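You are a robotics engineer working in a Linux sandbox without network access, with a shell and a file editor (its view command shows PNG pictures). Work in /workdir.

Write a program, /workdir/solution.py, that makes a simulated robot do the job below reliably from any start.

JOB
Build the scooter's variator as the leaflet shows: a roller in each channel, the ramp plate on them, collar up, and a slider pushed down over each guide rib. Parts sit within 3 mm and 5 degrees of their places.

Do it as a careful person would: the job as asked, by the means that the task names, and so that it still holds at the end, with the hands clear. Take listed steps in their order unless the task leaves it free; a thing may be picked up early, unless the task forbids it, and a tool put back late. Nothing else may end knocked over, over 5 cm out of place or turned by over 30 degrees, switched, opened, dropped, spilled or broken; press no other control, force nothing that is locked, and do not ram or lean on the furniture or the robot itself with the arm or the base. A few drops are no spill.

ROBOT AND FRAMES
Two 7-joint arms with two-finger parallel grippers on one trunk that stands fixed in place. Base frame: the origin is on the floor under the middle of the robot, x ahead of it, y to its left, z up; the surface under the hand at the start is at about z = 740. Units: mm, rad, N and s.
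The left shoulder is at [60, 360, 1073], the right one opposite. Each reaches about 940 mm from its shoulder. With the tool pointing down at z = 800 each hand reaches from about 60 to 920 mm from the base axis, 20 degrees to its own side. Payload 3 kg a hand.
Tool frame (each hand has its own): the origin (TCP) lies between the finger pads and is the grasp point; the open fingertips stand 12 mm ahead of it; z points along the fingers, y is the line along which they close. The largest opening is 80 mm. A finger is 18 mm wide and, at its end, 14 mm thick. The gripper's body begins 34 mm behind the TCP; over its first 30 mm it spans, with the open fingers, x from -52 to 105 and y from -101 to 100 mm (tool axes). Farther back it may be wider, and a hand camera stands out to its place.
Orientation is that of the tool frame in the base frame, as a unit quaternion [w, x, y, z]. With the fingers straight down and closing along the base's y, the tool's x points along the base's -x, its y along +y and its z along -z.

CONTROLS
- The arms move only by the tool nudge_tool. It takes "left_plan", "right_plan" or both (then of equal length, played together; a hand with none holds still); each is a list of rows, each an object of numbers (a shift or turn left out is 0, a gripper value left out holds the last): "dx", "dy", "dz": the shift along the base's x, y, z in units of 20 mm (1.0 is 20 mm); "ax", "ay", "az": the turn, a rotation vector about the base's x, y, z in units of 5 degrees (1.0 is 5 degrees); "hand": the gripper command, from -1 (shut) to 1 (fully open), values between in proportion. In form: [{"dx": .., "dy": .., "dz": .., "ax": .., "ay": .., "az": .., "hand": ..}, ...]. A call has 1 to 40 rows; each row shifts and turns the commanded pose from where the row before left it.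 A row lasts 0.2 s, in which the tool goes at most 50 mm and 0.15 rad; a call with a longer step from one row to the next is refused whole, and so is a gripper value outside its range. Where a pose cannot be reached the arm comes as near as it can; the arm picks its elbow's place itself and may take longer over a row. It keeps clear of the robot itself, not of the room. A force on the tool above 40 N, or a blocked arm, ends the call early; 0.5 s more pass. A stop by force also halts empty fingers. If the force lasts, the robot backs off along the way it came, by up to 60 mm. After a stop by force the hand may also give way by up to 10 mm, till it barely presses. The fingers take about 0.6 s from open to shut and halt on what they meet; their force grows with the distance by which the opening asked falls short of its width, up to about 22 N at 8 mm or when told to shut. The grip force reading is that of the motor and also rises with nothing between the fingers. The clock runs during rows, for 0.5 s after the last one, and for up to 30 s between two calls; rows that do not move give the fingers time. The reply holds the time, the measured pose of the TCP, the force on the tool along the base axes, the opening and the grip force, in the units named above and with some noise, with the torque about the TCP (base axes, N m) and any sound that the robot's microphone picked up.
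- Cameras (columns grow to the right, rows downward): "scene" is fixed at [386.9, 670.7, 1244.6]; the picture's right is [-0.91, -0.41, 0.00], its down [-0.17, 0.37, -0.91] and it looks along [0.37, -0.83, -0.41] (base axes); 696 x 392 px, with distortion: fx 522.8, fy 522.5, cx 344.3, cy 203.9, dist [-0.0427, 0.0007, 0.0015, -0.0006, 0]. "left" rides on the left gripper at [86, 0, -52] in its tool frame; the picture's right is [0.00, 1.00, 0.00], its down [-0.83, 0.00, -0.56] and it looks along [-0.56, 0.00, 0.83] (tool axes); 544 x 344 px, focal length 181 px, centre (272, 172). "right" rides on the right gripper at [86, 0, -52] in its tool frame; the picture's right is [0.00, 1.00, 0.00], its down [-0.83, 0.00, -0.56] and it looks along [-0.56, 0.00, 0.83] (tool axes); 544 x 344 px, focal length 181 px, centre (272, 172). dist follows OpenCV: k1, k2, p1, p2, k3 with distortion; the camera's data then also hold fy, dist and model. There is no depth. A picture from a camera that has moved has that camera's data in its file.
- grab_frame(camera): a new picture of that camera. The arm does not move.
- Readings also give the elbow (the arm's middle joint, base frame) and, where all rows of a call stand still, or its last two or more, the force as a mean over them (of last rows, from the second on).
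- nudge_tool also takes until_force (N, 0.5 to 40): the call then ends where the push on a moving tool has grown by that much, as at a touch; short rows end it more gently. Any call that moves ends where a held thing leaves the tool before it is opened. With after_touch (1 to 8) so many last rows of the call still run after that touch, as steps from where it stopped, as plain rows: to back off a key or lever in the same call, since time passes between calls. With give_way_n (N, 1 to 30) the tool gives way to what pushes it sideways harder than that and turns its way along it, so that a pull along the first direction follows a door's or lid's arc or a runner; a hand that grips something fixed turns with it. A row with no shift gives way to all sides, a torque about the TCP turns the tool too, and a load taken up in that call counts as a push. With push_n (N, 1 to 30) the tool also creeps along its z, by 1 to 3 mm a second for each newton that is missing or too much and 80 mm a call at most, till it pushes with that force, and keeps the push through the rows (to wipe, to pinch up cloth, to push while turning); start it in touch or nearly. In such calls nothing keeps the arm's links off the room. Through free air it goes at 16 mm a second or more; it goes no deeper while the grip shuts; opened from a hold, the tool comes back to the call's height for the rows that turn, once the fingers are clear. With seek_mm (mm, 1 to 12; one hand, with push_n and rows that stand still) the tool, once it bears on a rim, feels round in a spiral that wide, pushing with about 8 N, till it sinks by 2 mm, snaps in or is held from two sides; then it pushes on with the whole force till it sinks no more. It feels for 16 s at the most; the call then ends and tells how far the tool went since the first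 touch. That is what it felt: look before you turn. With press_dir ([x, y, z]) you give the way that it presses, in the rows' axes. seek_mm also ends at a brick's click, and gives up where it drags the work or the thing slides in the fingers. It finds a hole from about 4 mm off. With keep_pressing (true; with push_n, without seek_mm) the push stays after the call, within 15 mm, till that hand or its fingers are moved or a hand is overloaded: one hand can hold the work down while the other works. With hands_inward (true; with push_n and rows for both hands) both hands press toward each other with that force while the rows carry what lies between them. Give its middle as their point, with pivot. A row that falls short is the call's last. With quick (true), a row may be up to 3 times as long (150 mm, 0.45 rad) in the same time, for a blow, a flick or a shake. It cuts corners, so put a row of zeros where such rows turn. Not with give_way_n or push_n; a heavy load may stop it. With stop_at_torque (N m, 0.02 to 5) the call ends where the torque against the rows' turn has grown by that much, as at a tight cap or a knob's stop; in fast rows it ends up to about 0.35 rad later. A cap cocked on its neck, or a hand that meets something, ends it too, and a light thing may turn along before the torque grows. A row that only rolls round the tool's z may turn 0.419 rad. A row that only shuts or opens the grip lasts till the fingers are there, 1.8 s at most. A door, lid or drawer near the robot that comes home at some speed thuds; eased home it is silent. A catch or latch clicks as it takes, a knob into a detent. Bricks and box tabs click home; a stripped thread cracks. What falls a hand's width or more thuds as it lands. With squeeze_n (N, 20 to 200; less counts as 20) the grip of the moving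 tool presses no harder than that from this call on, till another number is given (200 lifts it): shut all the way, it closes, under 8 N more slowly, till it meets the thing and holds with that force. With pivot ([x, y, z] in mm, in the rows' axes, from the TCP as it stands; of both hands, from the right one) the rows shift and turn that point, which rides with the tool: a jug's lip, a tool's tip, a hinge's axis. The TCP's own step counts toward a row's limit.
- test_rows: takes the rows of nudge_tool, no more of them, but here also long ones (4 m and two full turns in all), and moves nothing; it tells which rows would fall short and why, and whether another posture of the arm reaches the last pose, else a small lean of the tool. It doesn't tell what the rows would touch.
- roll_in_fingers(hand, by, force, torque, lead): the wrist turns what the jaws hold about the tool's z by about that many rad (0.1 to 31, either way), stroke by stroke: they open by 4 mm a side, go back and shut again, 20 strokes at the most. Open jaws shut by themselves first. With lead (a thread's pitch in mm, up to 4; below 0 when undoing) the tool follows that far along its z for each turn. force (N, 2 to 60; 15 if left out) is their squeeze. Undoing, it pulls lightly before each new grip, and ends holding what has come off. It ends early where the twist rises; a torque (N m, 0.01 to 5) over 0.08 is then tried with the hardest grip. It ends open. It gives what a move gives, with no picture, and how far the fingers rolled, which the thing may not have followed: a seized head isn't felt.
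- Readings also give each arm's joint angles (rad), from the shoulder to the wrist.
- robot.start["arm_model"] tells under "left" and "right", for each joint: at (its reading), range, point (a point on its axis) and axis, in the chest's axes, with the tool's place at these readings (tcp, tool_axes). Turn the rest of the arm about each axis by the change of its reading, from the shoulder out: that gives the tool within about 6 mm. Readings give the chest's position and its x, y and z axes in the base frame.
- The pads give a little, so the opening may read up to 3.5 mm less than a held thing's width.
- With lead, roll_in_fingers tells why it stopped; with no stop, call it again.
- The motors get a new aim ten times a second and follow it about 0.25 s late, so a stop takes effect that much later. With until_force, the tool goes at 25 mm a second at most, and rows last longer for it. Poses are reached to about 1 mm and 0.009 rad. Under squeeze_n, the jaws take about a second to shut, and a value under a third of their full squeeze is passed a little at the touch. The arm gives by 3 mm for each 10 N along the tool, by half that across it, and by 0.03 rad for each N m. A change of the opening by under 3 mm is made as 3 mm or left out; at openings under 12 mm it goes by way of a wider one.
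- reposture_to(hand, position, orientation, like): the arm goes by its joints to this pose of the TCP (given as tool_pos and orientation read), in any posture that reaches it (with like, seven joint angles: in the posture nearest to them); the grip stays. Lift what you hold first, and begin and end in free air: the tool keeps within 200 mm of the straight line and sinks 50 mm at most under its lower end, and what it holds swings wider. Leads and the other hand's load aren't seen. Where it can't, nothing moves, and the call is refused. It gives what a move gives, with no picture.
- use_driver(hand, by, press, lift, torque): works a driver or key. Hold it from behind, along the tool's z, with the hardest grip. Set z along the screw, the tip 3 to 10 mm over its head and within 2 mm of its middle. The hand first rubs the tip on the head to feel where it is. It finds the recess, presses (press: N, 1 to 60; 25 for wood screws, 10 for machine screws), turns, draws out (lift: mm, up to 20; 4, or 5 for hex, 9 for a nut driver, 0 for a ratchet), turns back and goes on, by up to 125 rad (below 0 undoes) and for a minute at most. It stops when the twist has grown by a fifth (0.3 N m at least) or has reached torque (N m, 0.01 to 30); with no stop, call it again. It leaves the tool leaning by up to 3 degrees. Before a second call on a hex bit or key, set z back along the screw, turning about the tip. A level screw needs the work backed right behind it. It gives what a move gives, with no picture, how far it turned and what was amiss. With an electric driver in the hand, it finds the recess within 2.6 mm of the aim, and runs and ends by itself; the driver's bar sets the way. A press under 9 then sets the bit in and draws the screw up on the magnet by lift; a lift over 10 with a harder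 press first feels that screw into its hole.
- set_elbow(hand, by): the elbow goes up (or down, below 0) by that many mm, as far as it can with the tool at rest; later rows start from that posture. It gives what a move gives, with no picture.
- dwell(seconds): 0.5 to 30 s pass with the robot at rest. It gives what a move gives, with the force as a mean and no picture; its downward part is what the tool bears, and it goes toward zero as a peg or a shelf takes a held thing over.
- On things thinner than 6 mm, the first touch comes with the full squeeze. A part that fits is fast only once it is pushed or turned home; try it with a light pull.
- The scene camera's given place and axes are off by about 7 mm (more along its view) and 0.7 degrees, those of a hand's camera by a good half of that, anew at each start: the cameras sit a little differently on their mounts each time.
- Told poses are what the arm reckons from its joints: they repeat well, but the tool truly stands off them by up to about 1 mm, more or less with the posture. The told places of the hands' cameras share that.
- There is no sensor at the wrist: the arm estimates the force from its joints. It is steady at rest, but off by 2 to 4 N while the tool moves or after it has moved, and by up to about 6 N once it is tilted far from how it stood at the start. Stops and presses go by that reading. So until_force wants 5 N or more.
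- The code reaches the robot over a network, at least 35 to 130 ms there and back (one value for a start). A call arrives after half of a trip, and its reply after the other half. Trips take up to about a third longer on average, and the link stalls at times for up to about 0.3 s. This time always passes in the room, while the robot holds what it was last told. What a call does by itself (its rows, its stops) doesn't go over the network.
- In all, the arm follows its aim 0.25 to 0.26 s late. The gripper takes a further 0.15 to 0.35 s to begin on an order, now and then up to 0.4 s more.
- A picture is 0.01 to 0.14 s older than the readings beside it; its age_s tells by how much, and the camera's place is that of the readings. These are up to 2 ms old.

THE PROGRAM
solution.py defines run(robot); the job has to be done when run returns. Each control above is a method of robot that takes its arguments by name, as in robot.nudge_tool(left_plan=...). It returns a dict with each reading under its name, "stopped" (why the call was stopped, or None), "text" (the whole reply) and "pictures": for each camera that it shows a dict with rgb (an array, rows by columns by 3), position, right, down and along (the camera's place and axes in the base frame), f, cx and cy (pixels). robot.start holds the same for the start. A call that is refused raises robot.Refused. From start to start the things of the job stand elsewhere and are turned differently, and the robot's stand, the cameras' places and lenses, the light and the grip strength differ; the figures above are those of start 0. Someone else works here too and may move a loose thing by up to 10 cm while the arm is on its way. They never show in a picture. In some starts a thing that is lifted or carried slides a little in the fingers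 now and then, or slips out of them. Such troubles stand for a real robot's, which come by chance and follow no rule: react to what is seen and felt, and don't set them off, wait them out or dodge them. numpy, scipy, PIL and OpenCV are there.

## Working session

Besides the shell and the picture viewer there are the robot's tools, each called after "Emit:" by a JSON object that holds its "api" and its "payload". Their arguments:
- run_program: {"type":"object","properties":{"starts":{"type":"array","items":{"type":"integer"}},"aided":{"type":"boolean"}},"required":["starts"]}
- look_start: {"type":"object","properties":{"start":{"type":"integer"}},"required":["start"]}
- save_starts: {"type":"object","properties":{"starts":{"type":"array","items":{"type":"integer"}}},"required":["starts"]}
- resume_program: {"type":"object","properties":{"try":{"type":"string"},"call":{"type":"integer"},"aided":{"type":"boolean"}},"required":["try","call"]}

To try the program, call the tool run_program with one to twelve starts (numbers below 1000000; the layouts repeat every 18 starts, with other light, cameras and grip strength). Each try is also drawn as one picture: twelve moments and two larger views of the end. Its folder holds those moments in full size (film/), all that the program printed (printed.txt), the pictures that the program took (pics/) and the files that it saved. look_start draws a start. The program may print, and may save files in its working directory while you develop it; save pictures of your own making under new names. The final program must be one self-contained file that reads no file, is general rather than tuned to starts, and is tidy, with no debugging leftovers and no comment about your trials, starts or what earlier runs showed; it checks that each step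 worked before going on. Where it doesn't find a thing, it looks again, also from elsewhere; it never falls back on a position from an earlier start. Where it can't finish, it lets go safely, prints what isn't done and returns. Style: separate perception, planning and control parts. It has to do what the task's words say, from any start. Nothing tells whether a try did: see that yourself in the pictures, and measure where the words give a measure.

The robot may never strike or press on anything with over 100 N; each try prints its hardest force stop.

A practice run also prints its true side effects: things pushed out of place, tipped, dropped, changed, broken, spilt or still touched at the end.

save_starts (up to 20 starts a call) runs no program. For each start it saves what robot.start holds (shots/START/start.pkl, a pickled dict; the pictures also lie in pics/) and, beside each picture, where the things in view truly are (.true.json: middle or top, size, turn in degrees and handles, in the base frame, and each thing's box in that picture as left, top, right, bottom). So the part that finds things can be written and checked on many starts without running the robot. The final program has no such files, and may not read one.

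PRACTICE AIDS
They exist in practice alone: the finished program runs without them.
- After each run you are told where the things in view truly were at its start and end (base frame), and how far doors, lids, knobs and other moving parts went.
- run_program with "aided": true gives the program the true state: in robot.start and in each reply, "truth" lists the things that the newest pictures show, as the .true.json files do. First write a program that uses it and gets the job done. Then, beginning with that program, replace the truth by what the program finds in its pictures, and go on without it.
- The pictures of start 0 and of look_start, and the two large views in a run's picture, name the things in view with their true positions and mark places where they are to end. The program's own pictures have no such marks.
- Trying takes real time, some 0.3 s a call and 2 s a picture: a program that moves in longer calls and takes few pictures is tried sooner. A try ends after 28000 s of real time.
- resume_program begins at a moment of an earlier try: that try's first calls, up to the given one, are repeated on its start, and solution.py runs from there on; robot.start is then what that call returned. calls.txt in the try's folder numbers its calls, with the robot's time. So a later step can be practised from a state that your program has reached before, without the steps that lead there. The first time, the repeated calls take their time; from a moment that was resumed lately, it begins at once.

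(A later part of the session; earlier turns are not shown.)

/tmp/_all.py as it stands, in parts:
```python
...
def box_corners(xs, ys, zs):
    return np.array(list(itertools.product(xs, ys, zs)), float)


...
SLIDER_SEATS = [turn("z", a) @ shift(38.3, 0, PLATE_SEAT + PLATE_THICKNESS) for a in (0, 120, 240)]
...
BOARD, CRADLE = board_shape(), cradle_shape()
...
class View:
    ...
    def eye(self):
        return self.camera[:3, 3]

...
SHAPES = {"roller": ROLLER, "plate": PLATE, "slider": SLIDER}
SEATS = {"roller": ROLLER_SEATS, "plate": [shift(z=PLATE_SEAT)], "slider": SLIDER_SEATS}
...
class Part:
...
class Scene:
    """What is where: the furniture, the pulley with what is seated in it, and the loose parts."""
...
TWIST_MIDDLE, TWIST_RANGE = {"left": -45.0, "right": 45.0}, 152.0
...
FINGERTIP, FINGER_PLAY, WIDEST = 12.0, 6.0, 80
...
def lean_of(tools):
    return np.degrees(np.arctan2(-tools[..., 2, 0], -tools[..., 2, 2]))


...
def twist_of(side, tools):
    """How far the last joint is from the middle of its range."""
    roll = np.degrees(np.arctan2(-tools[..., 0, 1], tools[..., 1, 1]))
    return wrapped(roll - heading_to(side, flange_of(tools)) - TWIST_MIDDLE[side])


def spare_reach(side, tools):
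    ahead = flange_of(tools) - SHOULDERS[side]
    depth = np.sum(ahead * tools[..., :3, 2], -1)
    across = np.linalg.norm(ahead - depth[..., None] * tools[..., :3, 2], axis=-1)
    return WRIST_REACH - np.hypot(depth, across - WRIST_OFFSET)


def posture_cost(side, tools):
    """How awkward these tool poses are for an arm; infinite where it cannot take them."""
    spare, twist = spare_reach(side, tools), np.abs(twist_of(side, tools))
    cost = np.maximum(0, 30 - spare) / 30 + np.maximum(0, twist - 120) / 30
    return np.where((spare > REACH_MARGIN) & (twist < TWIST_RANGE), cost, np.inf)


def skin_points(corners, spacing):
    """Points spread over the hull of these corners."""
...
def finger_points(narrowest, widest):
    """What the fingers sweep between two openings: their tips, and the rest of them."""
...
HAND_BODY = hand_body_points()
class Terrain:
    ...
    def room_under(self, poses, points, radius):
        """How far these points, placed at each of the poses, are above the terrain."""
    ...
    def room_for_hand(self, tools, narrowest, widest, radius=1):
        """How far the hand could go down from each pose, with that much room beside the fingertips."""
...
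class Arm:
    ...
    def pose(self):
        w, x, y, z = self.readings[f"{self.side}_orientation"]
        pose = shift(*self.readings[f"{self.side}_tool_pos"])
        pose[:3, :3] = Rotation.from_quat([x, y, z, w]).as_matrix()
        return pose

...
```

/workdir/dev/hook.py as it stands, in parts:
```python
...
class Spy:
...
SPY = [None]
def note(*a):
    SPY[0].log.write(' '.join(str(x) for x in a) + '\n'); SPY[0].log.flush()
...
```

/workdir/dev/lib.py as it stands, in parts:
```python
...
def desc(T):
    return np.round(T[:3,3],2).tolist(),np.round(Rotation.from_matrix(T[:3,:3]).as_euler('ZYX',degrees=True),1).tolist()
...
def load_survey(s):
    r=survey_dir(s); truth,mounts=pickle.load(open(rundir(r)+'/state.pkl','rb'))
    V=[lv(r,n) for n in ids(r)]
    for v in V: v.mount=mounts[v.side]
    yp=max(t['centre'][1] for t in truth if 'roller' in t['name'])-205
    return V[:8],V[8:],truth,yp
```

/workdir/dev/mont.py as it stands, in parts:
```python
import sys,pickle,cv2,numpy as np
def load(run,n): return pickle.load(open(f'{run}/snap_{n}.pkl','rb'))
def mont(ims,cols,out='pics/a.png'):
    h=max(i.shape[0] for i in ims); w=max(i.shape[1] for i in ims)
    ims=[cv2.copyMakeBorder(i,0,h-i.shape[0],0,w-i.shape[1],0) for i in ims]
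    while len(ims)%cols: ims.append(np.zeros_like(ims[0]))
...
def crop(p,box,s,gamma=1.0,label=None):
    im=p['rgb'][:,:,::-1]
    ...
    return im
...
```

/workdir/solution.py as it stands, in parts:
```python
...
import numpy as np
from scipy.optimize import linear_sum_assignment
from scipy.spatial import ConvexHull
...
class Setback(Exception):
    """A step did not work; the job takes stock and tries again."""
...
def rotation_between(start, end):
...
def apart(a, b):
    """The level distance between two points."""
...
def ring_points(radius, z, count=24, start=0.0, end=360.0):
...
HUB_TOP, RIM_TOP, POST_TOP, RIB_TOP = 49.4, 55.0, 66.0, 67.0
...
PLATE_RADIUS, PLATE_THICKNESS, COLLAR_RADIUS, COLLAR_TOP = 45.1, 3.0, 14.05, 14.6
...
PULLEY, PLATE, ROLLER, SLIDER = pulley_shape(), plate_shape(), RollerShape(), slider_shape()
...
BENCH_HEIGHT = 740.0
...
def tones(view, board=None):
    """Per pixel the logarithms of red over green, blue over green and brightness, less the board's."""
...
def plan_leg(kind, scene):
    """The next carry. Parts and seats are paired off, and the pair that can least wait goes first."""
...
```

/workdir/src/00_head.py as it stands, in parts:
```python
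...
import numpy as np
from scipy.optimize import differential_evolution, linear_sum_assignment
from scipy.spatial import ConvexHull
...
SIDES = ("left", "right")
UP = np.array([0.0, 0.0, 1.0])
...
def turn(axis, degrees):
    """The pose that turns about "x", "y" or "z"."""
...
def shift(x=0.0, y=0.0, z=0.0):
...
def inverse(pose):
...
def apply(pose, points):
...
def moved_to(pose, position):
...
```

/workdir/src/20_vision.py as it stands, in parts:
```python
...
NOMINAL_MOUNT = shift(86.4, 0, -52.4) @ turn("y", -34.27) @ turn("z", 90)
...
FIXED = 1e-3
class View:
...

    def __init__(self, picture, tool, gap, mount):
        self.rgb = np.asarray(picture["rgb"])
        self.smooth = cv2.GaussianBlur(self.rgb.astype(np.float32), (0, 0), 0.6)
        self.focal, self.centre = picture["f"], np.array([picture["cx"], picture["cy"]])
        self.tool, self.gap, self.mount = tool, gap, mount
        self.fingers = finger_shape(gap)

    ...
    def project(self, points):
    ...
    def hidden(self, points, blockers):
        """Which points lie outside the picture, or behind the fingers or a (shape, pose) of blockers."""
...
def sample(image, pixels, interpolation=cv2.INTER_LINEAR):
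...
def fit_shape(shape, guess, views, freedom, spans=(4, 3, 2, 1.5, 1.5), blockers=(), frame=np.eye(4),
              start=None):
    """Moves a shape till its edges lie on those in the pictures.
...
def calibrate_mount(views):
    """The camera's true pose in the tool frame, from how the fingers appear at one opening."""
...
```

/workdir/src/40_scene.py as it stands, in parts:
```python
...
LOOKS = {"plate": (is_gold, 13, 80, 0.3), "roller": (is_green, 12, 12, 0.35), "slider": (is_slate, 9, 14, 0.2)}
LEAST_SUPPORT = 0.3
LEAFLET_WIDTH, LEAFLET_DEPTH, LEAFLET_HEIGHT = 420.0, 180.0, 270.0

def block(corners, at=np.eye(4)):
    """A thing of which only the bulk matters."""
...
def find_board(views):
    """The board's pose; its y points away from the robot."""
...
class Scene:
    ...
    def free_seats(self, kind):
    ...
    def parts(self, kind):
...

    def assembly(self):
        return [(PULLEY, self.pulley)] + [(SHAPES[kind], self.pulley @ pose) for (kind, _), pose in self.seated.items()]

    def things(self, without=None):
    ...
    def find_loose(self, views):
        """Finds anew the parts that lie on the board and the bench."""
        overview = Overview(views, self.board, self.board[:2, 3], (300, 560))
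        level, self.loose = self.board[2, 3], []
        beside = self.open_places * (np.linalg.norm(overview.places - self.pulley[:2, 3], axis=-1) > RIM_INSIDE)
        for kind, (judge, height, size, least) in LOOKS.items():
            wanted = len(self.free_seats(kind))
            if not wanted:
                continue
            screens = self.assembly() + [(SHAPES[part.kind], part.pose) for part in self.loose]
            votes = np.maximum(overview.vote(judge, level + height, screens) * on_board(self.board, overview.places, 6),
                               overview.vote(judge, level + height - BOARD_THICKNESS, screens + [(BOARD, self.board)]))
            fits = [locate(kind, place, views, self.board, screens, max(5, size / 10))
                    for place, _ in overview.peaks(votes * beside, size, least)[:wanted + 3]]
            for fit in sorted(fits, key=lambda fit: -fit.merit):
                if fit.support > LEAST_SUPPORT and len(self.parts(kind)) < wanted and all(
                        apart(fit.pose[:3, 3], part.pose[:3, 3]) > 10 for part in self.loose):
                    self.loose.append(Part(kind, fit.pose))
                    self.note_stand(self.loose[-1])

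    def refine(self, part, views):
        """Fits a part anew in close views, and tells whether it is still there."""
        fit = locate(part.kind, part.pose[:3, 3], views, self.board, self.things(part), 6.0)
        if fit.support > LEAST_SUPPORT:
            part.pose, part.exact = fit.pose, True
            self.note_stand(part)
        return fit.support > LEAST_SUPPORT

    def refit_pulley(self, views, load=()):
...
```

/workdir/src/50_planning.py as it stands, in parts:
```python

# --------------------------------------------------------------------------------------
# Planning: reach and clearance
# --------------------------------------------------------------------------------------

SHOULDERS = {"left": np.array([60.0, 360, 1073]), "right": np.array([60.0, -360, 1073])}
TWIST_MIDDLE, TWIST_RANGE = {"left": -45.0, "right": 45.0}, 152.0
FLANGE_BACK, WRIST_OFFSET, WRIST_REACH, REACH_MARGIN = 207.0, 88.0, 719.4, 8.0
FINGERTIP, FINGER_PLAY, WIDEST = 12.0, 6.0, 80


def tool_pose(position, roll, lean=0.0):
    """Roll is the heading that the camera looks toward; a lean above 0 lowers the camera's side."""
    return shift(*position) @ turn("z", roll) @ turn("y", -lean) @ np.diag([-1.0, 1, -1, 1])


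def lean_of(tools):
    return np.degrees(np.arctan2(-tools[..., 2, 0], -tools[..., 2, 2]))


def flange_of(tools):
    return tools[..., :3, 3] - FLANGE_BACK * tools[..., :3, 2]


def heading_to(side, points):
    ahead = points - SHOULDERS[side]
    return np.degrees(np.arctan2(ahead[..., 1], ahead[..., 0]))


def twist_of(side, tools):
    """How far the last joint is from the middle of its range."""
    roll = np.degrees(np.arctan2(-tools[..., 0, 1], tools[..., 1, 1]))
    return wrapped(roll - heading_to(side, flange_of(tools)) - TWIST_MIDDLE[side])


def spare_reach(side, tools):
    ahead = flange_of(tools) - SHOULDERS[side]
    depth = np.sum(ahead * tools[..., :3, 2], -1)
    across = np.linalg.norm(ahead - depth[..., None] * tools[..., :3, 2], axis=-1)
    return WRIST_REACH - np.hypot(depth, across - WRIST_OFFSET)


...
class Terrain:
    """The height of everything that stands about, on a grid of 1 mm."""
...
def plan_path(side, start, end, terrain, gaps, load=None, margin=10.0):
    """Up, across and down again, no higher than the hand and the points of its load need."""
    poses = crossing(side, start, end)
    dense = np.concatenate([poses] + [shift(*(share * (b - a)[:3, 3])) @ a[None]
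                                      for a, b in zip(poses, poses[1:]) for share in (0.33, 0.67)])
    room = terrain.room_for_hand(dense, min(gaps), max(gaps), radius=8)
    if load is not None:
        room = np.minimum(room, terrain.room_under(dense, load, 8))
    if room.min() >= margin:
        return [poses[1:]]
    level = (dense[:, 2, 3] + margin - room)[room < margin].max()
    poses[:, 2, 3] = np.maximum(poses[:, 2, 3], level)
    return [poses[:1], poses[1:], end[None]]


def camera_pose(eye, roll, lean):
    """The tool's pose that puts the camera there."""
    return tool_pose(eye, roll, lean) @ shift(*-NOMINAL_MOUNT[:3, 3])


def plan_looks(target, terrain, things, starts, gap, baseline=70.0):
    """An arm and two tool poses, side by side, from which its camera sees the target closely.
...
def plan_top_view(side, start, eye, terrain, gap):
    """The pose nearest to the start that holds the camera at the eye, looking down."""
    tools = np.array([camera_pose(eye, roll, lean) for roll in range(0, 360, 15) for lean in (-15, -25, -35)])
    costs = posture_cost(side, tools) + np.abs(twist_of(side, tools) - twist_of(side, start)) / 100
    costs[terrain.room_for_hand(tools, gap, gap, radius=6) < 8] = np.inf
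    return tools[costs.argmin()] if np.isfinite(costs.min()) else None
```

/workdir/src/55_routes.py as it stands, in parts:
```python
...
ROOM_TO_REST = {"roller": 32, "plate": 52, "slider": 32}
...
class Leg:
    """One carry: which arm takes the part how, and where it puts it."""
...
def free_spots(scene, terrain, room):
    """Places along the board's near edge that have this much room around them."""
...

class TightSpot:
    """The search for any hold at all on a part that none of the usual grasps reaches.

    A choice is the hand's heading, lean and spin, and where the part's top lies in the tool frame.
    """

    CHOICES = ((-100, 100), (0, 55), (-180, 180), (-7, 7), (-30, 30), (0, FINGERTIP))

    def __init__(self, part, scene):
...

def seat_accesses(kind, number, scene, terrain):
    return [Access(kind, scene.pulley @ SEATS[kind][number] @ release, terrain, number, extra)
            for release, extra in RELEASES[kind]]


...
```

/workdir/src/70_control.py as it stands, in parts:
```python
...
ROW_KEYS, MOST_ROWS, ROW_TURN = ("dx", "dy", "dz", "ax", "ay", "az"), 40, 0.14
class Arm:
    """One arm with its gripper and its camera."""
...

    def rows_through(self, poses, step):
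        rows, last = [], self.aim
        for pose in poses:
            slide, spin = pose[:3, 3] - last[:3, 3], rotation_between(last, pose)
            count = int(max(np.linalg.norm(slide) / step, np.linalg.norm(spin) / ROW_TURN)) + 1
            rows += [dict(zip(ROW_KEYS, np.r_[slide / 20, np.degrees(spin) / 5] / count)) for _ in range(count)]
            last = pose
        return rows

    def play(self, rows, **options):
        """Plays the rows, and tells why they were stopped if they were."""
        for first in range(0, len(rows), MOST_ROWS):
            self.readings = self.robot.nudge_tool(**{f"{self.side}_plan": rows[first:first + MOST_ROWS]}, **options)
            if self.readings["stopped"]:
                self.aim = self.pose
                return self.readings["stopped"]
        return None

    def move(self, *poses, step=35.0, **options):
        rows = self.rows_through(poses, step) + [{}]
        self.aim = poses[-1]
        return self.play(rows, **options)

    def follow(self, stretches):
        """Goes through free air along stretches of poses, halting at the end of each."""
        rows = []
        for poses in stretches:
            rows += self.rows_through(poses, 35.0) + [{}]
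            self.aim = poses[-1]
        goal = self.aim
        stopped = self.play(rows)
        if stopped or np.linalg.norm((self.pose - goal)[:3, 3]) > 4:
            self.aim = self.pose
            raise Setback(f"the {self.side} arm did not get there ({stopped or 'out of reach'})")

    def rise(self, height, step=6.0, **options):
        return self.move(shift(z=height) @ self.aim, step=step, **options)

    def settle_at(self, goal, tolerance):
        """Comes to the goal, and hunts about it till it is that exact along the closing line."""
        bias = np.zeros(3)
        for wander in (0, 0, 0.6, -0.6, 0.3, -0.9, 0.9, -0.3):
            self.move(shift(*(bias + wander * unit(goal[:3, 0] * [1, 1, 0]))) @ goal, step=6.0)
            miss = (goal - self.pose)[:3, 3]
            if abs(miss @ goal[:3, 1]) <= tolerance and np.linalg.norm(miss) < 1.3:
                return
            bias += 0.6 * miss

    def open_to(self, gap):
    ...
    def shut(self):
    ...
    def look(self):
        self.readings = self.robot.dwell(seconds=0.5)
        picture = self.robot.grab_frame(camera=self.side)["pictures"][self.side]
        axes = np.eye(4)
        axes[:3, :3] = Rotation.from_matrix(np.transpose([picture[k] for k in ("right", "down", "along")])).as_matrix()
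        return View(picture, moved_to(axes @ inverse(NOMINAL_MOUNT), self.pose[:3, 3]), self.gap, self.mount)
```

```bash
cd /workdir; python - <<'E'
def sub(p,a,b,cnt=1):
    s=open(p).read(); assert a in s,(p,a); open(p,'w').write(s.replace(a,b,cnt))
sub('src/00_head.py','from scipy.optimize import differential_evolution, linear_sum_assignment','from scipy.optimize import linear_sum_assignment')
p='src/55_routes.py'; s=open(p).read()
a=s.index('class TightSpot'); b=s.index('def seat_accesses')
s=s[:a]+'''def nips(part):
    """Tool poses from all sides, aslant too, whose fingertips just reach the part; and its widths there."""
    solids = SHAPES[part.kind].corners[:1 if part.kind == "plate" else None]
    bulk = np.vstack([skin_points(apply(part.pose, corners), 3) for corners in solids])
    angles = box_corners(range(0, 360, 4), np.arange(-50, 51, 2.5), range(-12, 13, 3))
    tools = np.tile(np.eye(4), (len(angles), 1, 1))
    tools[:, :3, :3] = Rotation.from_euler("ZYX", angles, degrees=True).as_matrix() * [-1, 1, -1]
    local = bulk @ tools[:, :3, :3]
    a, b = (local[np.arange(len(local)), (local @ [0, 3 * s, 1]).argmin(1)] for s in (-1, 1))
    low, high = local[..., 1].min(1), local[..., 1].max(1)
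    origins = np.c_[(a + b)[:, 0] / 2, (low + high) / 2, np.maximum(a, b)[:, 2] - FINGERTIP]
    tools[:, :3, 3] = np.einsum("nij,nj->ni", tools[:, :3, :3], origins)
    opposite = np.abs(a - b)[:, 0] < 12
    return tools[opposite], (high - low)[opposite]


def tight_holds(part, scene):
    """The best holds, with scant margins, on a part that none of the usual grasps reaches.

    Where only one finger gets near, the hand stands aside and sweeps the part in as it shuts.
    """
    whole, rest = scene.terrain(), scene.terrain(part)
    centred, widths = nips(part)
    for opening, way, bite in itertools.product((26, 40, 60, WIDEST), (-1, 1), (3.5, 5, 8)):
        asides = way * (opening - FINGER_PLAY - widths) / 2
        tools = centred @ shift(z=bite)
        tools[:, :3, 3] += asides[:, None] * tools[:, :3, 1]
        spares = np.array([np.where(np.abs(twist_of(side, tools)) < TWIST_RANGE, spare_reach(side, tools), 0)
                           for side in SIDES])
        margins = np.where(way * asides > 0, spares.max(0), 0)
        for terrain, points, radius, grace in ((rest, HAND_BODY[::25], 2, 0), (rest, HAND_BODY[::5], 2, 0),
                                               (whole, np.vstack(finger_points(opening, opening))[::5], 1, 1.5),
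                                               (rest, finger_points(12, opening)[0][::9], 0, 2), (rest, HAND_BODY, 2, 0)):
            left = margins > 2
            margins[left] = np.minimum(margins[left], terrain.room_under(tools[left], points, radius) + grace)
        costs = (np.maximum(0, 6 - margins) + 10 / bite + np.abs(asides) / 20 + 5 * np.abs(tools[:, 2, 1])
                 + np.abs(lean_of(tools)) / 40 + np.random.uniform(0, 0.4, len(tools)))
        for i in np.nonzero(margins > 2)[0][np.argsort(costs[margins > 2])[:3]]:
            grasp = inverse(part.pose) @ centred[i] @ shift(z=bite)
            yield Leg(part, SIDES[spares[:, i].argmax()], widths[i], np.eye(4), grasp, None, None, costs[i], asides[i])


def fetching_leg(part, scene):
    """A carry that takes a part out of a tight spot and sets it down in the open, if there is one."""
    terrain = scene.terrain(part)
    depth = part.pose[2, 3] - apply(part.pose, np.vstack(SHAPES[part.kind].corners))[:, 2].min()
    for leg in sorted(tight_holds(part, scene), key=lambda leg: leg.cost):
        for place in free_spots(scene, terrain, ROOM_TO_REST[part.kind]):
            leg.target = moved_to(part.pose, place + depth * UP)
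            tools = (leg.target @ leg.grasp)[None]
            if np.isfinite(posture_cost(leg.side, tools)) and terrain.room_for_hand(tools, 10, 36, 0) > 0:
                return leg
    return None


'''+s[b:]
open(p,'w').write(s)
E
cat > dev/t15.py <<'E'
from lib import *
import time
for s,p,yaw in ((11,(860,-20),-97),(16,(869,42),-125),(10,(887,-46),-33)):
    V,C,truth,yp=load_survey(s); sc=Scene(V)
    sc.stands=[(CRADLE,shift(x,yp+y,768)@turn('z',90)) for x in (719,799) for y in (95,150,205)]
    sc.seated={('plate',0):SEATS['plate'][0],**{('slider',i):SLIDER_SEATS[i] for i in (0,1,2)}}
    part=Part('slider',shift(*p,762.5)@turn('z',yaw)); sc.loose=[part]
    for seated in (True,False):
        if not seated: sc.seated={('plate',0):SEATS['plate'][0]}
        t=time.time(); H=sorted(tight_holds(part,sc),key=lambda l:l.cost); print(s,seated,len(H),'%.1fs'%(time.time()-t))
        for l in H[:3]:
            T=l.picking_pose
            print('   ',l.side,'cost %.1f w %.1f aside %.1f'%(l.cost,l.width,l.aside),np.round(Rotation.from_matrix(T[:3,:3]*[-1,1,-1]).as_euler('ZYX',degrees=True)),apply(inverse(T),part.pose[:3,3]+[0,0,8.5]).round(1),'spare %.1f room %.1f'%(spare_reach(l.side,T),sc.terrain().room_under(T[None],HAND_BODY,2)[0]),flush=True)
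    l=fetching_leg(part,sc); print('   ',l and (l.side,l.width,l.aside,l.opening,desc(l.target)))
E
cd dev; timeout 560 python -u t15.py
```

```text
11 True 0 0.9s
11 False 0 0.6s
    None
16 True 0 0.8s
16 False 0 0.5s
    None
10 True 54 1.0s
    right cost 3.1 w 20.7 aside 16.6 [180.  35.   0.] [  0.  -16.6   3.8] spare 6.3 room 9.2
    right cost 3.3 w 21.0 aside 16.5 [-172.   35.    3.] [  0.  -16.3   4. ] spare 6.1 room 6.9
    right cost 3.4 w 20.7 aside 16.6 [-176.   35.    0.] [  0.  -16.6   3.8] spare 6.8 room 9.1
10 False 54 0.7s
    right cost 3.1 w 20.7 aside 16.6 [-176.   35.    0.] [  0.  -16.6   3.8] spare 6.8 room 9.1
    right cost 3.2 w 20.7 aside 16.6 [180.  35.   0.] [  0.  -16.6   3.8] spare 6.3 room 9.2
    right cost 3.4 w 20.7 aside -26.6 [  4. -32.   0.] [ 0.  26.6  3.8] spare 6.3 room 11.1
    ('right', np.float64(20.71872039762384), np.float64(16.64063980118808), np.float64(60.0), ([616.43, 0.39, 762.89], [-33.0, 0.0, 0.0]))
```

```bash
cd /workdir; python - <<'E'
p='src/55_routes.py'; s=open(p).read()
a=s.index('def nips'); b=s.index('def fetching_leg')
s=s[:a]+'''def nips(part):
    """Tool poses from all sides, aslant too, whose fingertips just reach the part; and its widths there."""
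    solids = SHAPES[part.kind].corners[:1 if part.kind == "plate" else None]
    bulk = np.vstack([skin_points(apply(part.pose, corners), 3) for corners in solids])
    angles = box_corners(range(0, 360, 3), np.arange(-48, 49, 1.5), range(-12, 13, 3))
    tools = np.tile(np.eye(4), (len(angles), 1, 1))
    tools[:, :3, :3] = Rotation.from_euler("ZYX", angles, degrees=True).as_matrix() * [-1, 1, -1]
    a, b = (bulk[(tools[:, :3, :3] @ [0, 2 * s, 1] @ bulk.T).argmin(1), None] @ tools[:, :3, :3] for s in (-1, 1))
    across = tools[:, :3, 1] @ bulk.T
    origins = np.c_[(a + b)[..., 0] / 2, (across.min(1) + across.max(1)) / 2, np.maximum(a, b)[..., 2] - FINGERTIP]
    tools[:, :3, 3] = np.einsum("nij,nj->ni", tools[:, :3, :3], origins)
    shifts = [(np.abs(a - b)[:, 0, 0] / 2 + abs(x) < 6.5, shift(x)) for x in (-5, -2.5, 0, 2.5, 5)]
    return (np.concatenate([tools[fits] @ offset for fits, offset in shifts]),
            np.concatenate([np.ptp(across, axis=1)[fits] for fits, _ in shifts]))


def tight_holds(part, scene):
    """The best holds, with scant margins, on a part that none of the usual grasps reaches.

    Where only one finger gets near, the hand stands aside and sweeps the part in as it shuts.
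    """
    whole, rest = scene.terrain(), scene.terrain(part)
    centred, widths = nips(part)
    for opening, way, bite in itertools.product((26, 40, 60, WIDEST), (-1, 1), (3, 5, 8)):
        asides = way * (opening - FINGER_PLAY + 1 - widths) / 2
        tools = centred.copy()
        tools[:, :3, 3] += asides[:, None] * tools[:, :3, 1] + bite * tools[:, :3, 2]
        spares = np.array([np.where(np.abs(twist_of(side, tools)) < TWIST_RANGE, spare_reach(side, tools), 0)
                           for side in SIDES])
        margins = np.where(way * asides > 0, spares.max(0), 0)
        for terrain, points, radius, grace in ((rest, HAND_BODY[::25], 2, 0), (rest, HAND_BODY[::5], 2, 0),
                                               (whole, np.vstack(finger_points(opening, opening))[::5], 0, 1.5),
                                               (rest, finger_points(12, opening)[0][::9], 1, 2), (rest, HAND_BODY, 2, 0)):
            left = margins > 1
            margins[left] = np.minimum(margins[left], terrain.room_under(tools[left], points, radius) + grace)
        costs = (np.maximum(0, 6 - margins) + 10 / bite + np.abs(asides) / 20 + 5 * np.abs(tools[:, 2, 1])
                 + np.abs(lean_of(tools)) / 40 + np.random.uniform(0, 0.4, len(tools)))
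        for i in np.nonzero(margins > 1)[0][np.argsort(costs[margins > 1])[:3]]:
            grasp = inverse(part.pose) @ centred[i] @ shift(z=bite)
            yield Leg(part, SIDES[spares[:, i].argmax()], widths[i], np.eye(4), grasp, None, None, costs[i], asides[i])


'''+s[b:]
open(p,'w').write(s)
E
cd dev; timeout 560 python -u t15.py
```

```text
11 True 8 4.9s
    left cost 9.2 w 14.9 aside -30.0 [-177.   22.    9.] [ 2.7 30.7 11.8] spare 3.4 room 6.9
    left cost 9.4 w 14.9 aside -30.1 [-177.   24.    9.] [ 2.6 30.7 10.1] spare 5.0 room 4.1
    left cost 9.5 w 14.9 aside -30.0 [-177.   22.    9.] [ 2.7 30.7  9.8] spare 2.2 room 5.1
11 False 8 4.7s
    left cost 9.2 w 14.9 aside -30.0 [-177.   22.    9.] [ 2.7 30.7 11.8] spare 3.4 room 6.9
    left cost 9.4 w 14.9 aside -30.0 [-177.   22.    9.] [ 2.7 30.7  9.8] spare 2.2 room 5.1
    left cost 9.5 w 14.9 aside -30.1 [-177.   24.    9.] [ 2.6 30.7 12.1] spare 6.2 room 2.7
    ('left', np.float64(14.942049058935353), np.float64(-30.028975470532323), 80, ([615.67, -9.94, 762.01], [-97.0, 0.0, 0.0]))
16 True 16 3.9s
    left cost 6.6 w 15.9 aside -29.6 [159.  24.   6.] [ 2.5 30.  12.5] spare 5.3 room 5.6
    left cost 6.9 w 15.9 aside -29.6 [159.  24.   6.] [ 2.5 30.  10.5] spare 4.1 room 3.8
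    left cost 7.6 w 15.1 aside -30.0 [156.  24.   3.] [ 2.6 30.2 12.3] spare 4.7 room 4.2
16 False 16 4.0s
    left cost 6.6 w 15.9 aside -29.6 [159.  24.   6.] [ 2.5 30.  12.5] spare 5.3 room 5.6
    left cost 6.9 w 15.9 aside -29.6 [159.  24.   6.] [ 2.5 30.  10.5] spare 4.1 room 3.8
    left cost 7.4 w 15.9 aside -29.6 [159.  24.   6.] [ 2.5 30.   7.5] spare 2.4 room 3.9
    ('left', np.float64(15.893329306269948), np.float64(-29.553335346865026), 80, ([616.51, 10.4, 763.14], [-125.0, 0.0, 0.0]))
10 True 72 3.9s
    right cost 2.8 w 21.0 aside 7.0 [-177.   38.   -3.] [-2.5 -7.2  3.4] spare 6.3 room 6.9
    right cost 3.0 w 20.7 aside 17.1 [-177.   34.    0.] [  2.5 -17.1   3.9] spare 7.9 room 7.6
    right cost 3.0 w 21.1 aside 7.0 [-177.   36.   -3.] [-0.  -7.2  3.4] spare 6.1 room 7.9
10 False 72 4.1s
    right cost 2.9 w 21.1 aside 7.0 [-177.   36.   -3.] [-0.  -7.2  3.4] spare 6.1 room 7.9
    right cost 3.0 w 21.3 aside 6.8 [-177.   38.   -6.] [-2.5 -7.2  2.8] spare 6.8 room 6.6
    right cost 3.0 w 21.3 aside 6.9 [-177.   39.   -6.] [-5.  -7.2  2.8] spare 6.8 room 9.3
    ('right', np.float64(21.054603257985192), np.float64(6.972698371007404), np.float64(41.0), ([616.43, 0.39, 762.89], [-33.0, 0.0, 0.0]))
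```

```bash
cd /workdir; python - <<'E'
def sub(p,a,b,cnt=1):
    s=open(p).read(); assert a in s,(p,a); open(p,'w').write(s.replace(a,b,cnt))
sub('src/50_planning.py','''    """Up, across and down again, no higher than the hand and the points of its load need."""''',
'''    """The poses across from start to end, no higher than the hand and the points of its load need."""''')
sub('src/50_planning.py','''    if room.min() >= margin:
        return [poses[1:]]
    level = (dense[:, 2, 3] + margin - room)[room < margin].max()
    poses[:, 2, 3] = np.maximum(poses[:, 2, 3], level)
    return [poses[:1], poses[1:], end[None]]
''','''    poses[:, 2, 3] = np.maximum(poses[:, 2, 3], (dense[:, 2, 3] + margin - room)[room < margin].max(initial=0))
    return poses
''')
p='src/70_control.py'; s=open(p).read()
a=s.index('    def rows_through'); b=s.index('    def rise')
s=s[:a]+'''    def rows_through(self, poses, step):
        """Rows that lead through these poses and halt at the last, which becomes the aim."""
        rows = []
        for pose in poses:
            slide, spin = pose[:3, 3] - self.aim[:3, 3], rotation_between(self.aim, pose)
            count = int(max(np.linalg.norm(slide) / step, np.linalg.norm(spin) / ROW_TURN)) + 1
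            rows += [dict(zip(ROW_KEYS, np.r_[slide / 20, np.degrees(spin) / 5] / count)) for _ in range(count)]
            self.aim = pose
        return rows + [{}]

    def play(self, rows, **options):
        """Plays the rows, and tells why they were stopped if they were."""
        for first in range(0, len(rows), MOST_ROWS):
            try:
                self.readings = self.robot.nudge_tool(**{f"{self.side}_plan": rows[first:first + MOST_ROWS]}, **options)
            except self.robot.Refused as refusal:
                self.aim = self.pose
                raise Setback(f"the {self.side} arm refused: {refusal}") from None
            if self.readings["stopped"]:
                self.aim = self.pose
                return self.readings["stopped"]
        return None

    def move(self, *poses, step=6.0, **options):
        return self.play(self.rows_through(poses, step), **options)

    def follow(self, path, goal, gap=None):
        """Goes up to the path, sets the opening, goes along the path, and comes down to the goal."""
        rows = self.rows_through(path[:1], 20.0)
        if gap is not None and abs(gap - self.gap) > 2:
            rows += [{"hand": gap / 40 - 1}, {}]
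        rows += self.rows_through(path[1:], 35.0)
        if path[-1][2, 3] > goal[2, 3]:
            rows += self.rows_through([goal], 8.0)
        stopped = self.play(rows)
        if stopped or np.linalg.norm((self.pose - goal)[:3, 3]) > 4:
            self.aim = self.pose
            raise Setback(f"the {self.side} arm did not get there ({stopped or 'out of reach'})")

'''+s[b:]
s=s.replace("@ goal, step=6.0)","@ goal)")
open(p,'w').write(s)

sub('src/40_scene.py','''LEAST_SUPPORT = 0.3
''','''# Points on the upper side of a seated part, where its colour shows.
MARKS = {"roller": box_corners((-3, 0, 3), (-4, 0, 4), [8.6]), "plate": ring_points(25, PLATE_THICKNESS),
         "slider": box_corners((-4, -2), (-6, -3, 0, 3, 6), [8.5])}
LEAST_SUPPORT = 0.3
''')
s=open('src/40_scene.py').read()
s+='''
    def fit_in_seat(self, kind, number, views):
        """The fit of a part in this seat, and the share of that place that shows the part's colour."""
        seat = self.pulley @ SEATS[kind][number]
        others = [(PULLEY, self.pulley)] + [(SHAPES[key[0]], self.pulley @ pose) for key, pose in self.seated.items()
                                            if key != (kind, number)]
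        fit = fit_shape(SHAPES[kind], seat, views, (1, 1, 2, 3, FIXED if kind == "roller" else 3, 3),
                        blockers=others, frame=seat)
        marks = apply(fit.pose, MARKS[kind])
        votes = [LOOKS[kind][0](sample(tones(view, self.board), view.project(marks)[None]))[0, ~view.hidden(marks, others)]
                 for view in views]
        return fit, np.concatenate(votes).sum() / max(sum(map(len, votes)), len(marks) / 2)

    def check_seat(self, kind, number, views):
        """Notes and tells whether a part sits well in this seat."""
        fit, colour = self.fit_in_seat(kind, number, views)
        seat = self.pulley @ SEATS[kind][number]
        if (fit.support > LEAST_SUPPORT and colour > 0.4 and np.linalg.norm((fit.pose - seat)[:3, 3]) < 2.5
                and np.degrees(np.linalg.norm(rotation_between(seat, fit.pose))) < 5):
            self.seated[kind, number] = SEATS[kind][number]
        else:
            self.seated.pop((kind, number), None)
        return (kind, number) in self.seated

    def check_seats(self, views):
        """Checks all the seats that can be seen: the plate hides the rollers, and the sliders sit on it."""
        for kind in ("slider",) if self.check_seat("plate", 0, views) else ("roller",):
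            for number in range(len(SEATS[kind])):
                self.check_seat(kind, number, views)
'''
open('src/40_scene.py','w').write(s)

open('src/80_job.py','w').write('''

# --------------------------------------------------------------------------------------
# The job
# --------------------------------------------------------------------------------------

PARKED = {"left": tool_pose((440, 300, 1060), 0), "right": tool_pose((440, -300, 1060), 0)}
UNSEEN_BENCH = [block(box_corners((500, 1300), (-800, 800), (700, 850)))]
SURVEY_SHIFTS = ((0, 0), (-25, 70), (15, -70))
HOVER, MOST_SETBACKS, MOST_CARRIES = 25.0, 14, 45


class Job:
    def __init__(self, robot):
        self.arms = {side: Arm(robot, side) for side in SIDES}
        self.scene, self.surveys, self.carries = None, 0, 0

    # Getting about

    def terrain(self):
        return self.scene.terrain() if self.scene else Terrain(UNSEEN_BENCH)

    def park(self, arm):
        if apart(arm.aim[:3, 3], PARKED[arm.side][:3, 3]) > 20:
            arm.follow(plan_path(arm.side, arm.aim, PARKED[arm.side], self.terrain(), [arm.gap]), PARKED[arm.side])

    def travel(self, arm, goal, gap=None, load=None):
        """Takes one hand to the goal, with the other out of the way."""
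        for other in self.arms.values():
            if other is not arm:
                self.park(other)
        arm.follow(plan_path(arm.side, arm.aim, goal, self.terrain(), [arm.gap, gap or arm.gap], load), goal, gap)

    def look_from(self, side, tool):
        self.travel(self.arms[side], tool, WIDEST)
        return self.arms[side].look()

    def busy_side(self):
        return max(SIDES, key=lambda side: self.arms[side].aim[0, 3])

    # Taking stock

    def survey(self, board):
        """Views of the whole board from in front and from behind, taken from other places each time."""
        dx, dy = SURVEY_SHIFTS[self.surveys % len(SURVEY_SHIFTS)]
        self.surveys += 1
        stations = [(board[0, 3] + x + dx, board[1, 3] + y + dy, roll, lean)
                    for x, roll, lean, ys in ((-110, 0, -20, (-190, 0, 190)), (86, 180, -25, (190, 0, -190))) for y in ys]
        return [self.look_from(side, camera_pose((x, y, board[2, 3] + 196), roll, lean))
                for side in sorted(SIDES, key=lambda side: side != self.busy_side())
                for x, y, roll, lean in stations if (y >= 0) == (side == "left")]

    def explore(self):
        """Finds the work place, and how the cameras sit on the hands."""
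        dx, dy = SURVEY_SHIFTS[self.surveys % len(SURVEY_SHIFTS)]
        views = [self.look_from(side, camera_pose((600 + dx, y + dy, 1060), 0, -15)) for side, y in zip(SIDES, (150, -150))]
        try:
            views += self.survey(find_board(views))
        except Setback:
            self.surveys += 1
            raise
        for arm in self.arms.values():
            own = [view for view in views if view.side == arm.side]
            arm.mount, support = calibrate_mount(own)
            if support < LEAST_SUPPORT:
                raise Setback(f"the {arm.side} camera does not show the fingers")
            for view in own:
                view.mount = arm.mount
        self.scene = Scene(views)
        return views

    def inspect(self):
        """Looks into the pulley from above, from both sides of its post, and checks the seats."""
        scene, side, views = self.scene, self.busy_side(), []
        for offset in (-28, 28) if side == "right" else (28, -28):
            eye = scene.pulley[:3, 3] + (0, offset, RIM_TOP + 105)
            views.append(self.look_from(side, plan_top_view(side, self.arms[side].aim, eye, scene.terrain(), WIDEST)))
        scene.refit_pulley(views)
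        scene.check_seats(views)
        return views

    def examine(self):
        """Looks closely at the parts that are known only roughly; those that are not there are forgotten."""
        scene = self.scene
        while rough := [part for part in scene.loose if not part.exact]:
            part = min(rough, key=lambda part: apart(part.pose[:3, 3], self.arms[self.busy_side()].aim[:3, 3]))
            side, tools = plan_looks(part.pose[:3, 3], scene.terrain(), scene.things(part),
                                     {side: arm.aim for side, arm in self.arms.items()}, WIDEST)
            views = [self.look_from(side, tool) for tool in tools]
            if not scene.refine(part, views):
                scene.loose.remove(part)
            for other in rough:
                if other is not part and scene.shown_closely(other, views):
                    scene.refine(other, views)

    def take_stock(self):
        """Finds all the parts; if some are missing, it looks again from elsewhere."""
        for _ in SURVEY_SHIFTS:
            if self.scene:
                self.inspect()
            views = self.survey(self.scene.board) if self.scene else self.explore()
            self.scene.find_loose(views)
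            self.examine()
            if not any(self.scene.missing(kind) for kind in SEATS):
                return

    # Handling

    def pick(self, arm, leg):
        """Takes the part, and tells where it then is in the tool frame."""
        part, scene = leg.part, self.scene
        part.exact = False
        self.travel(arm, shift(z=HOVER) @ leg.picking_pose, leg.opening)
        fit = fit_shape(SHAPES[part.kind], part.pose, [arm.look()], (3, 3, 0.3, FIXED, FIXED, 4),
                        (5, 4, 3, 2, 1.5, 1.5), scene.things(part))
        if fit.support < LEAST_SUPPORT:
            raise Setback(f"the {part.kind} is no longer where it was")
        part.pose = fit.pose
        arm.settle_at(shift(z=14) @ leg.picking_pose, 0.5)
        if arm.rise(-14, step=3, until_force=8):
            raise Setback(f"the hand touched something on its way down to the {part.kind}")
        arm.shut()
        if arm.gap < 4 or (leg.seat is not None and abs(arm.gap - leg.width) > 2.5):
            raise Setback(f"the fingers did not get hold of the {part.kind}")
        held = inverse(leg.grasp)
        held[[0, 2], 3] = (inverse(arm.pose) @ part.pose)[[0, 2], 3]
        scene.loose.remove(part)
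        return held

    def aim_at_seat(self, arm, leg, held, height):
        """Brings the part over its seat and looks; gives the tool's pose for any offset of the part from there."""
        scene, kind = self.scene, leg.part.kind
        seat = SEATS[kind][leg.seat]
        tool = inverse(scene.pulley @ seat) @ leg.target @ inverse(held)
        self.travel(arm, shift(z=height) @ scene.pulley @ seat @ tool, load=load_points(kind, held))
        view = arm.look()
        scene.refit_pulley([view], [(SHAPES[kind], view.tool @ held)])
        return lambda outward=0.0, up=0.0: scene.pulley @ seat @ shift(outward, 0, up) @ tool

    def seat_roller(self, arm, leg, held):
        over = self.aim_at_seat(arm, leg, held, 14)
        arm.settle_at(over(up=5), 0.25)
        if arm.rise(-5, step=1, until_force=8):
            raise Setback("the roller did not enter its channel")

    def seat_plate(self, arm, leg, held):
        over = self.aim_at_seat(arm, leg, held, 45)
        arm.settle_at(over(up=18), 0.4)
        if not arm.rise(-14, step=2, until_force=8):
            arm.rise(-8, step=0.7, until_force=6)
        if (arm.pose - over())[2, 3] > 3:
            raise Setback("the plate did not go down onto the rollers")

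    def seat_slider(self, arm, leg, held):
        """The slider comes down a little inside of the rib, moves out onto it, and is pushed home."""
        over = self.aim_at_seat(arm, leg, held, 35)
        arm.settle_at(over(-2.5, 22), 0.4)
        if arm.rise(-11, step=1.5, until_force=8):
            raise Setback("the slider did not go over its rib")
        arm.move(shift(*(over(2.2) - over())[:3, 3]) @ arm.aim, step=1)
        arm.rise(-11.5 - 4.5, step=1)
        if (arm.pose - over())[2, 3] > 3:
            raise Setback("the slider did not go down its rib")

    def set_down(self, arm, kind, held, target):
        goal = shift(z=0.3) @ target @ inverse(held)
        self.travel(arm, shift(z=15) @ goal, load=load_points(kind, held))
        arm.settle_at(shift(z=8) @ goal, 0.5)
        arm.rise(-8, step=1, until_force=6)
        self.scene.loose.append(Part(kind, target))

    def let_go(self, arm):
        arm.open_to(arm.gap + FINGER_PLAY + 0.5)
        arm.rise(30)

    def carry(self, leg):
        arm, kind = self.arms[leg.side], leg.part.kind
        held = self.pick(arm, leg)
        arm.rise(15, step=3)
        if leg.seat is None:
            self.set_down(arm, kind, held, leg.target)
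            self.let_go(arm)
            return
        try:
            {"roller": self.seat_roller, "plate": self.seat_plate, "slider": self.seat_slider}[kind](arm, leg, held)
        except Setback:
            if arm.gap > 4:
                arm.rise(25, step=3)
                self.set_down(arm, kind, held, leg.part.pose @ leg.turn)
            raise
        self.let_go(arm)
        if not self.scene.check_seat(kind, leg.seat, [arm.look()]):
            self.inspect()
            if (kind, leg.seat) not in self.scene.seated:
                raise Setback(f"the {kind} does not sit in its place")

    def withdraw(self):
        """Frees the hands after a setback."""
        for arm in self.arms.values():
            if arm.aim[2, 3] < BENCH_HEIGHT + 130:
                self.let_go(arm)

    def assemble(self):
        self.take_stock()
        scene = self.scene
        for kind in SEATS:
            if not scene.free_seats(kind):
                continue
            while scene.free_seats(kind):
                self.carries += 1
                if self.carries > MOST_CARRIES or not scene.parts(kind):
                    raise Setback(f"no {kind} is to be had")
                self.carry(plan_leg(kind, scene))
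                self.examine()
            self.inspect()
            if scene.free_seats(kind):
                raise Setback(f"a {kind} does not sit in its place")

    def finish(self):
        for arm in self.arms.values():
            self.park(arm)


def run(robot):
    job = Job(robot)
    for _ in range(MOST_SETBACKS):
        try:
            job.assemble()
            print("The variator is built.")
            break
        except Setback as setback:
            print(f"Setback: {setback}.")
            job.withdraw()
    job.finish()
''')
sub('src/20_vision.py','''    def __init__(self, picture, tool, gap, mount):
        self.rgb = np.asarray(picture["rgb"])''','''    def __init__(self, picture, tool, gap, mount, side=None):
        self.side, self.rgb = side, np.asarray(picture["rgb"])''')
sub('src/70_control.py','self.gap, self.mount)\n','self.gap, self.mount,\n                    self.side)\n')
sub('src/50_planning.py','''    return tools[costs.argmin()] if np.isfinite(costs.min()) else None''','''    if not np.isfinite(costs.min()):
        raise Setback("there is no place to look from")
    return tools[costs.argmin()]''')
sub('src/50_planning.py','''def camera_pose(''','''def load_points(kind, held):
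    """Points on a held part, in the tool frame."""
    return apply(held, skin_points(np.vstack(SHAPES[kind].corners), 8))


def camera_pose(''')
sub('src/40_scene.py','''    def assembly(self):''','''    def missing(self, kind):
        return len(self.free_seats(kind)) - len(self.parts(kind))

    def assembly(self):''')
sub('src/40_scene.py','''    def refine(self, part, views):''','''    def shown_closely(self, part, views):
        around = part.pose[:3, 3] + ring_points(10, 0, 8)
        return all(np.linalg.norm(view.eye - part.pose[:3, 3]) < 135 and not view.hidden(around, self.things(part)).any()
                   for view in views)

    def refine(self, part, views):''')
sub('src/40_scene.py','''        level, self.loose = self.board[2, 3], []
''','''        level, known, self.loose = self.board[2, 3], [part for part in self.loose if part.exact], []
''')
sub('src/40_scene.py','''                    self.loose.append(Part(kind, fit.pose))
''','''                    same = [part for part in known if part.kind == kind and apart(part.pose[:3, 3], fit.pose[:3, 3]) < 4]
                    self.loose.append(same[0] if same else Part(kind, fit.pose))
''')
open('dev/hook2.py','w').write('''

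def _wrap(owner,name,fmt):
    f=getattr(owner,name) if owner else globals()[name]
    def g(*a,**k):
        t=time.process_time()
        try: r=f(*a,**k)
        except Setback as e:
            note('!!',name,e); raise
        dt=time.process_time()-t
        m=fmt(r,*a,**k)
        if m: note(name,m,'(%.1fs)'%dt if dt>1.5 else '')
        return r
    if owner: setattr(owner,name,g)
    else: globals()[name]=g
def _state(sc): 
    return dict(board=sc.board,pulley=sc.pulley,loose=[(p.kind,p.pose,p.exact) for p in sc.loose],seated=sc.seated)
def _leg(l,kind,sc):
    pickle.dump(_state(sc),open(f'state_{SPY[0].n:03d}.pkl','wb'))
    return f'=== {kind} {l.side} w{l.width:.0f} aside {l.aside:.0f} from {desc(l.part.pose)} seat {l.seat} cost {l.cost:.1f} lean {lean_of(l.picking_pose):.0f}->{lean_of(l.target@l.grasp):.0f} target {np.round(l.target[:3,3])}'
_wrap(None,'plan_leg',_leg)
_wrap(None,'calibrate_mount',lambda r,v:f'{desc(inverse(NOMINAL_MOUNT)@r[0])} {r[1]:.2f}')
_wrap(Scene,'find_loose',lambda r,s,*v:str([(p.kind[0],np.round(p.pose[:3,3]).astype(int).tolist(),int(p.exact)) for p in s.loose]))
_wrap(Scene,'refine',lambda r,s,p,v:f'{p.kind} {r} {desc(p.pose)}')
_wrap(Scene,'refit_pulley',lambda r,s,*a:f'{desc(s.pulley)}')
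_wrap(Scene,'fit_in_seat',lambda r,s,k,n,v:f'{k} {n} {desc(inverse(s.pulley@SEATS[k][n])@r[0].pose)} sup {r[0].support:.2f} len {r[0].length:.0f} col {r[1]:.2f}')
_wrap(Job,'pick',lambda r,s,arm,leg:f'found {desc(leg.part.pose)} held {desc(r)} plan {desc(inverse(leg.grasp))[0]}')
def _aim(r,s,arm,leg,held,h):
    v=LAST[0]; k=leg.part.kind
    f=fit_shape(SHAPES[k],v.tool@held,[v],(2,.3,2,2,6,2),frame=v.tool)
    pickle.dump(dict(held=held,kind=k,seat=leg.seat,**_state(s.scene)),open(f'held_{SPY[0].n:03d}.pkl','wb'))
    return f'in hand {desc(inverse(v.tool)@f.pose@inverse(held)@shift(*held[:3,3]))} vs {desc(held)[0]} sup {f.support:.2f}'
_wrap(Job,'aim_at_seat',_aim)
for _n in ('assemble','withdraw','inspect','take_stock'): _wrap(Job,_n,lambda r,*a:'done')
LAST=[None]
_wrap(Arm,'look',lambda r,s:LAST.__setitem__(0,r))
_run=run
def run(robot):
    SPY[0]=Spy(robot); t=time.time()
    _run(SPY[0])
    print('calls',SPY[0].n,'real %.0f'%(time.time()-t),'cpu %.0f'%time.process_time())
''')
open('build.sh','w').write('''#!/bin/bash
cd /workdir
if [ "$1" = final ]; then cat src/[0-8]*.py > solution.py; else cat src/[0-8]*.py dev/hook.py dev/hook2.py > solution.py; fi
python -m py_compile solution.py && wc -l solution.py
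''')
E
chmod +x build.sh; ./build.sh; python -m pyflakes solution.py 2>&1 | head
```

```text
1708 solution.py
python3.13: No module named pyflakes
```

Emit:
{"api": "run_program", "payload": {"starts": [0], "aided": true}}

```text
start 0: the program crashed; ended at 128 s after 71 calls; force stops 0; side effects: none; picture: runs/014_start0/film.png
truly, at the start (base frame, mm): roller weight middle [799.0, 155.0, 768.0], turned -90.0 degrees; roller weight middle [799.0, 100.0, 768.0], turned -90.0 degrees; roller weight middle [799.0, 45.0, 768.0], turned -90.0 degrees; roller weight middle [719.0, 155.0, 768.0], turned -90.0 degrees; roller weight middle [719.0, 100.0, 768.0], turned -90.0 degrees; roller weight middle [719.0, 45.0, 768.0], turned -90.0 degrees; ramp plate middle [804.0, -215.0, 771.0], turned -50.0 degrees; guide slider middle [762.0, 84.0, 762.0], turned 179.0 degrees; guide slider middle [860.0, -117.0, 762.0], turned 4.0 degrees; guide slider middle [620.0, -4.0, 762.0], turned -111.0 degrees; variator pulley middle [769.0, -50.0, 799.0], turned -90.0 degrees; variator board middle [744.0, -50.0, 780.0], turned -90.0 degrees
truly, at the end (base frame, mm): roller weight middle [799.0, 155.0, 768.0], turned -90.0 degrees; roller weight middle [799.0, 100.0, 768.0], turned -90.0 degrees; roller weight middle [799.0, 45.0, 768.0], turned -90.0 degrees; roller weight middle [719.0, 155.0, 768.0], turned -90.0 degrees; roller weight middle [719.0, 100.0, 768.0], turned -90.0 degrees; roller weight middle [719.0, 45.0, 768.0], turned -90.0 degrees; ramp plate middle [804.0, -215.0, 771.0], turned -50.0 degrees; guide slider middle [762.0, 84.0, 762.0], turned 179.0 degrees; guide slider middle [860.0, -117.0, 762.0], turned 4.0 degrees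; guide slider middle [620.0, -4.0, 762.0], turned -111.0 degrees; variator pulley middle [769.0, -50.0, 799.0], turned -90.0 degrees; variator board middle [744.0, -50.0, 780.0], turned -90.0 degrees; variator leaflet middle [1055.0, -129.0, 873.0], turned -85.0 degrees
Setback: there is no place to look from.
Traceback (most recent call last):
  File "solution.py", line 1707, in run
    _run(SPY[0])
    ~~~~^^^^^^^^
  File "solution.py", line 1629, in run
    job.withdraw()
    ~~~~~~~~~~~~^^
  File "solution.py", line 1674, in g
    try: r=f(*a,**k)
           ~^^^^^^^^
  File "solution.py", line 1597, in withdraw
    self.let_go(arm)
    ~~~~~~~~~~~^^^^^
  File "solution.py", line 1569, in let_go
    arm.open_to(arm.gap + FINGER_PLAY + 0.5)
    ~~~~~~~~~~~^^^^^^^^^^^^^^^^^^^^^^^^^^^^^
  File "solution.py", line 1385, in open_to
    self.play([{"hand": gap / 40 - 1}, {}, {}])
    ~~~~~~~~~^^^^^^^^^^^^^^^^^^^^^^^^^^^^^^^^^^
  File "solution.py", line 1349, in play
    raise Setback(f"the {self.side} arm refused: {refusal}") from None
<run_path>.Setback: the right arm refused: 1.1600000000000001 is not a number from -1 to 1
```

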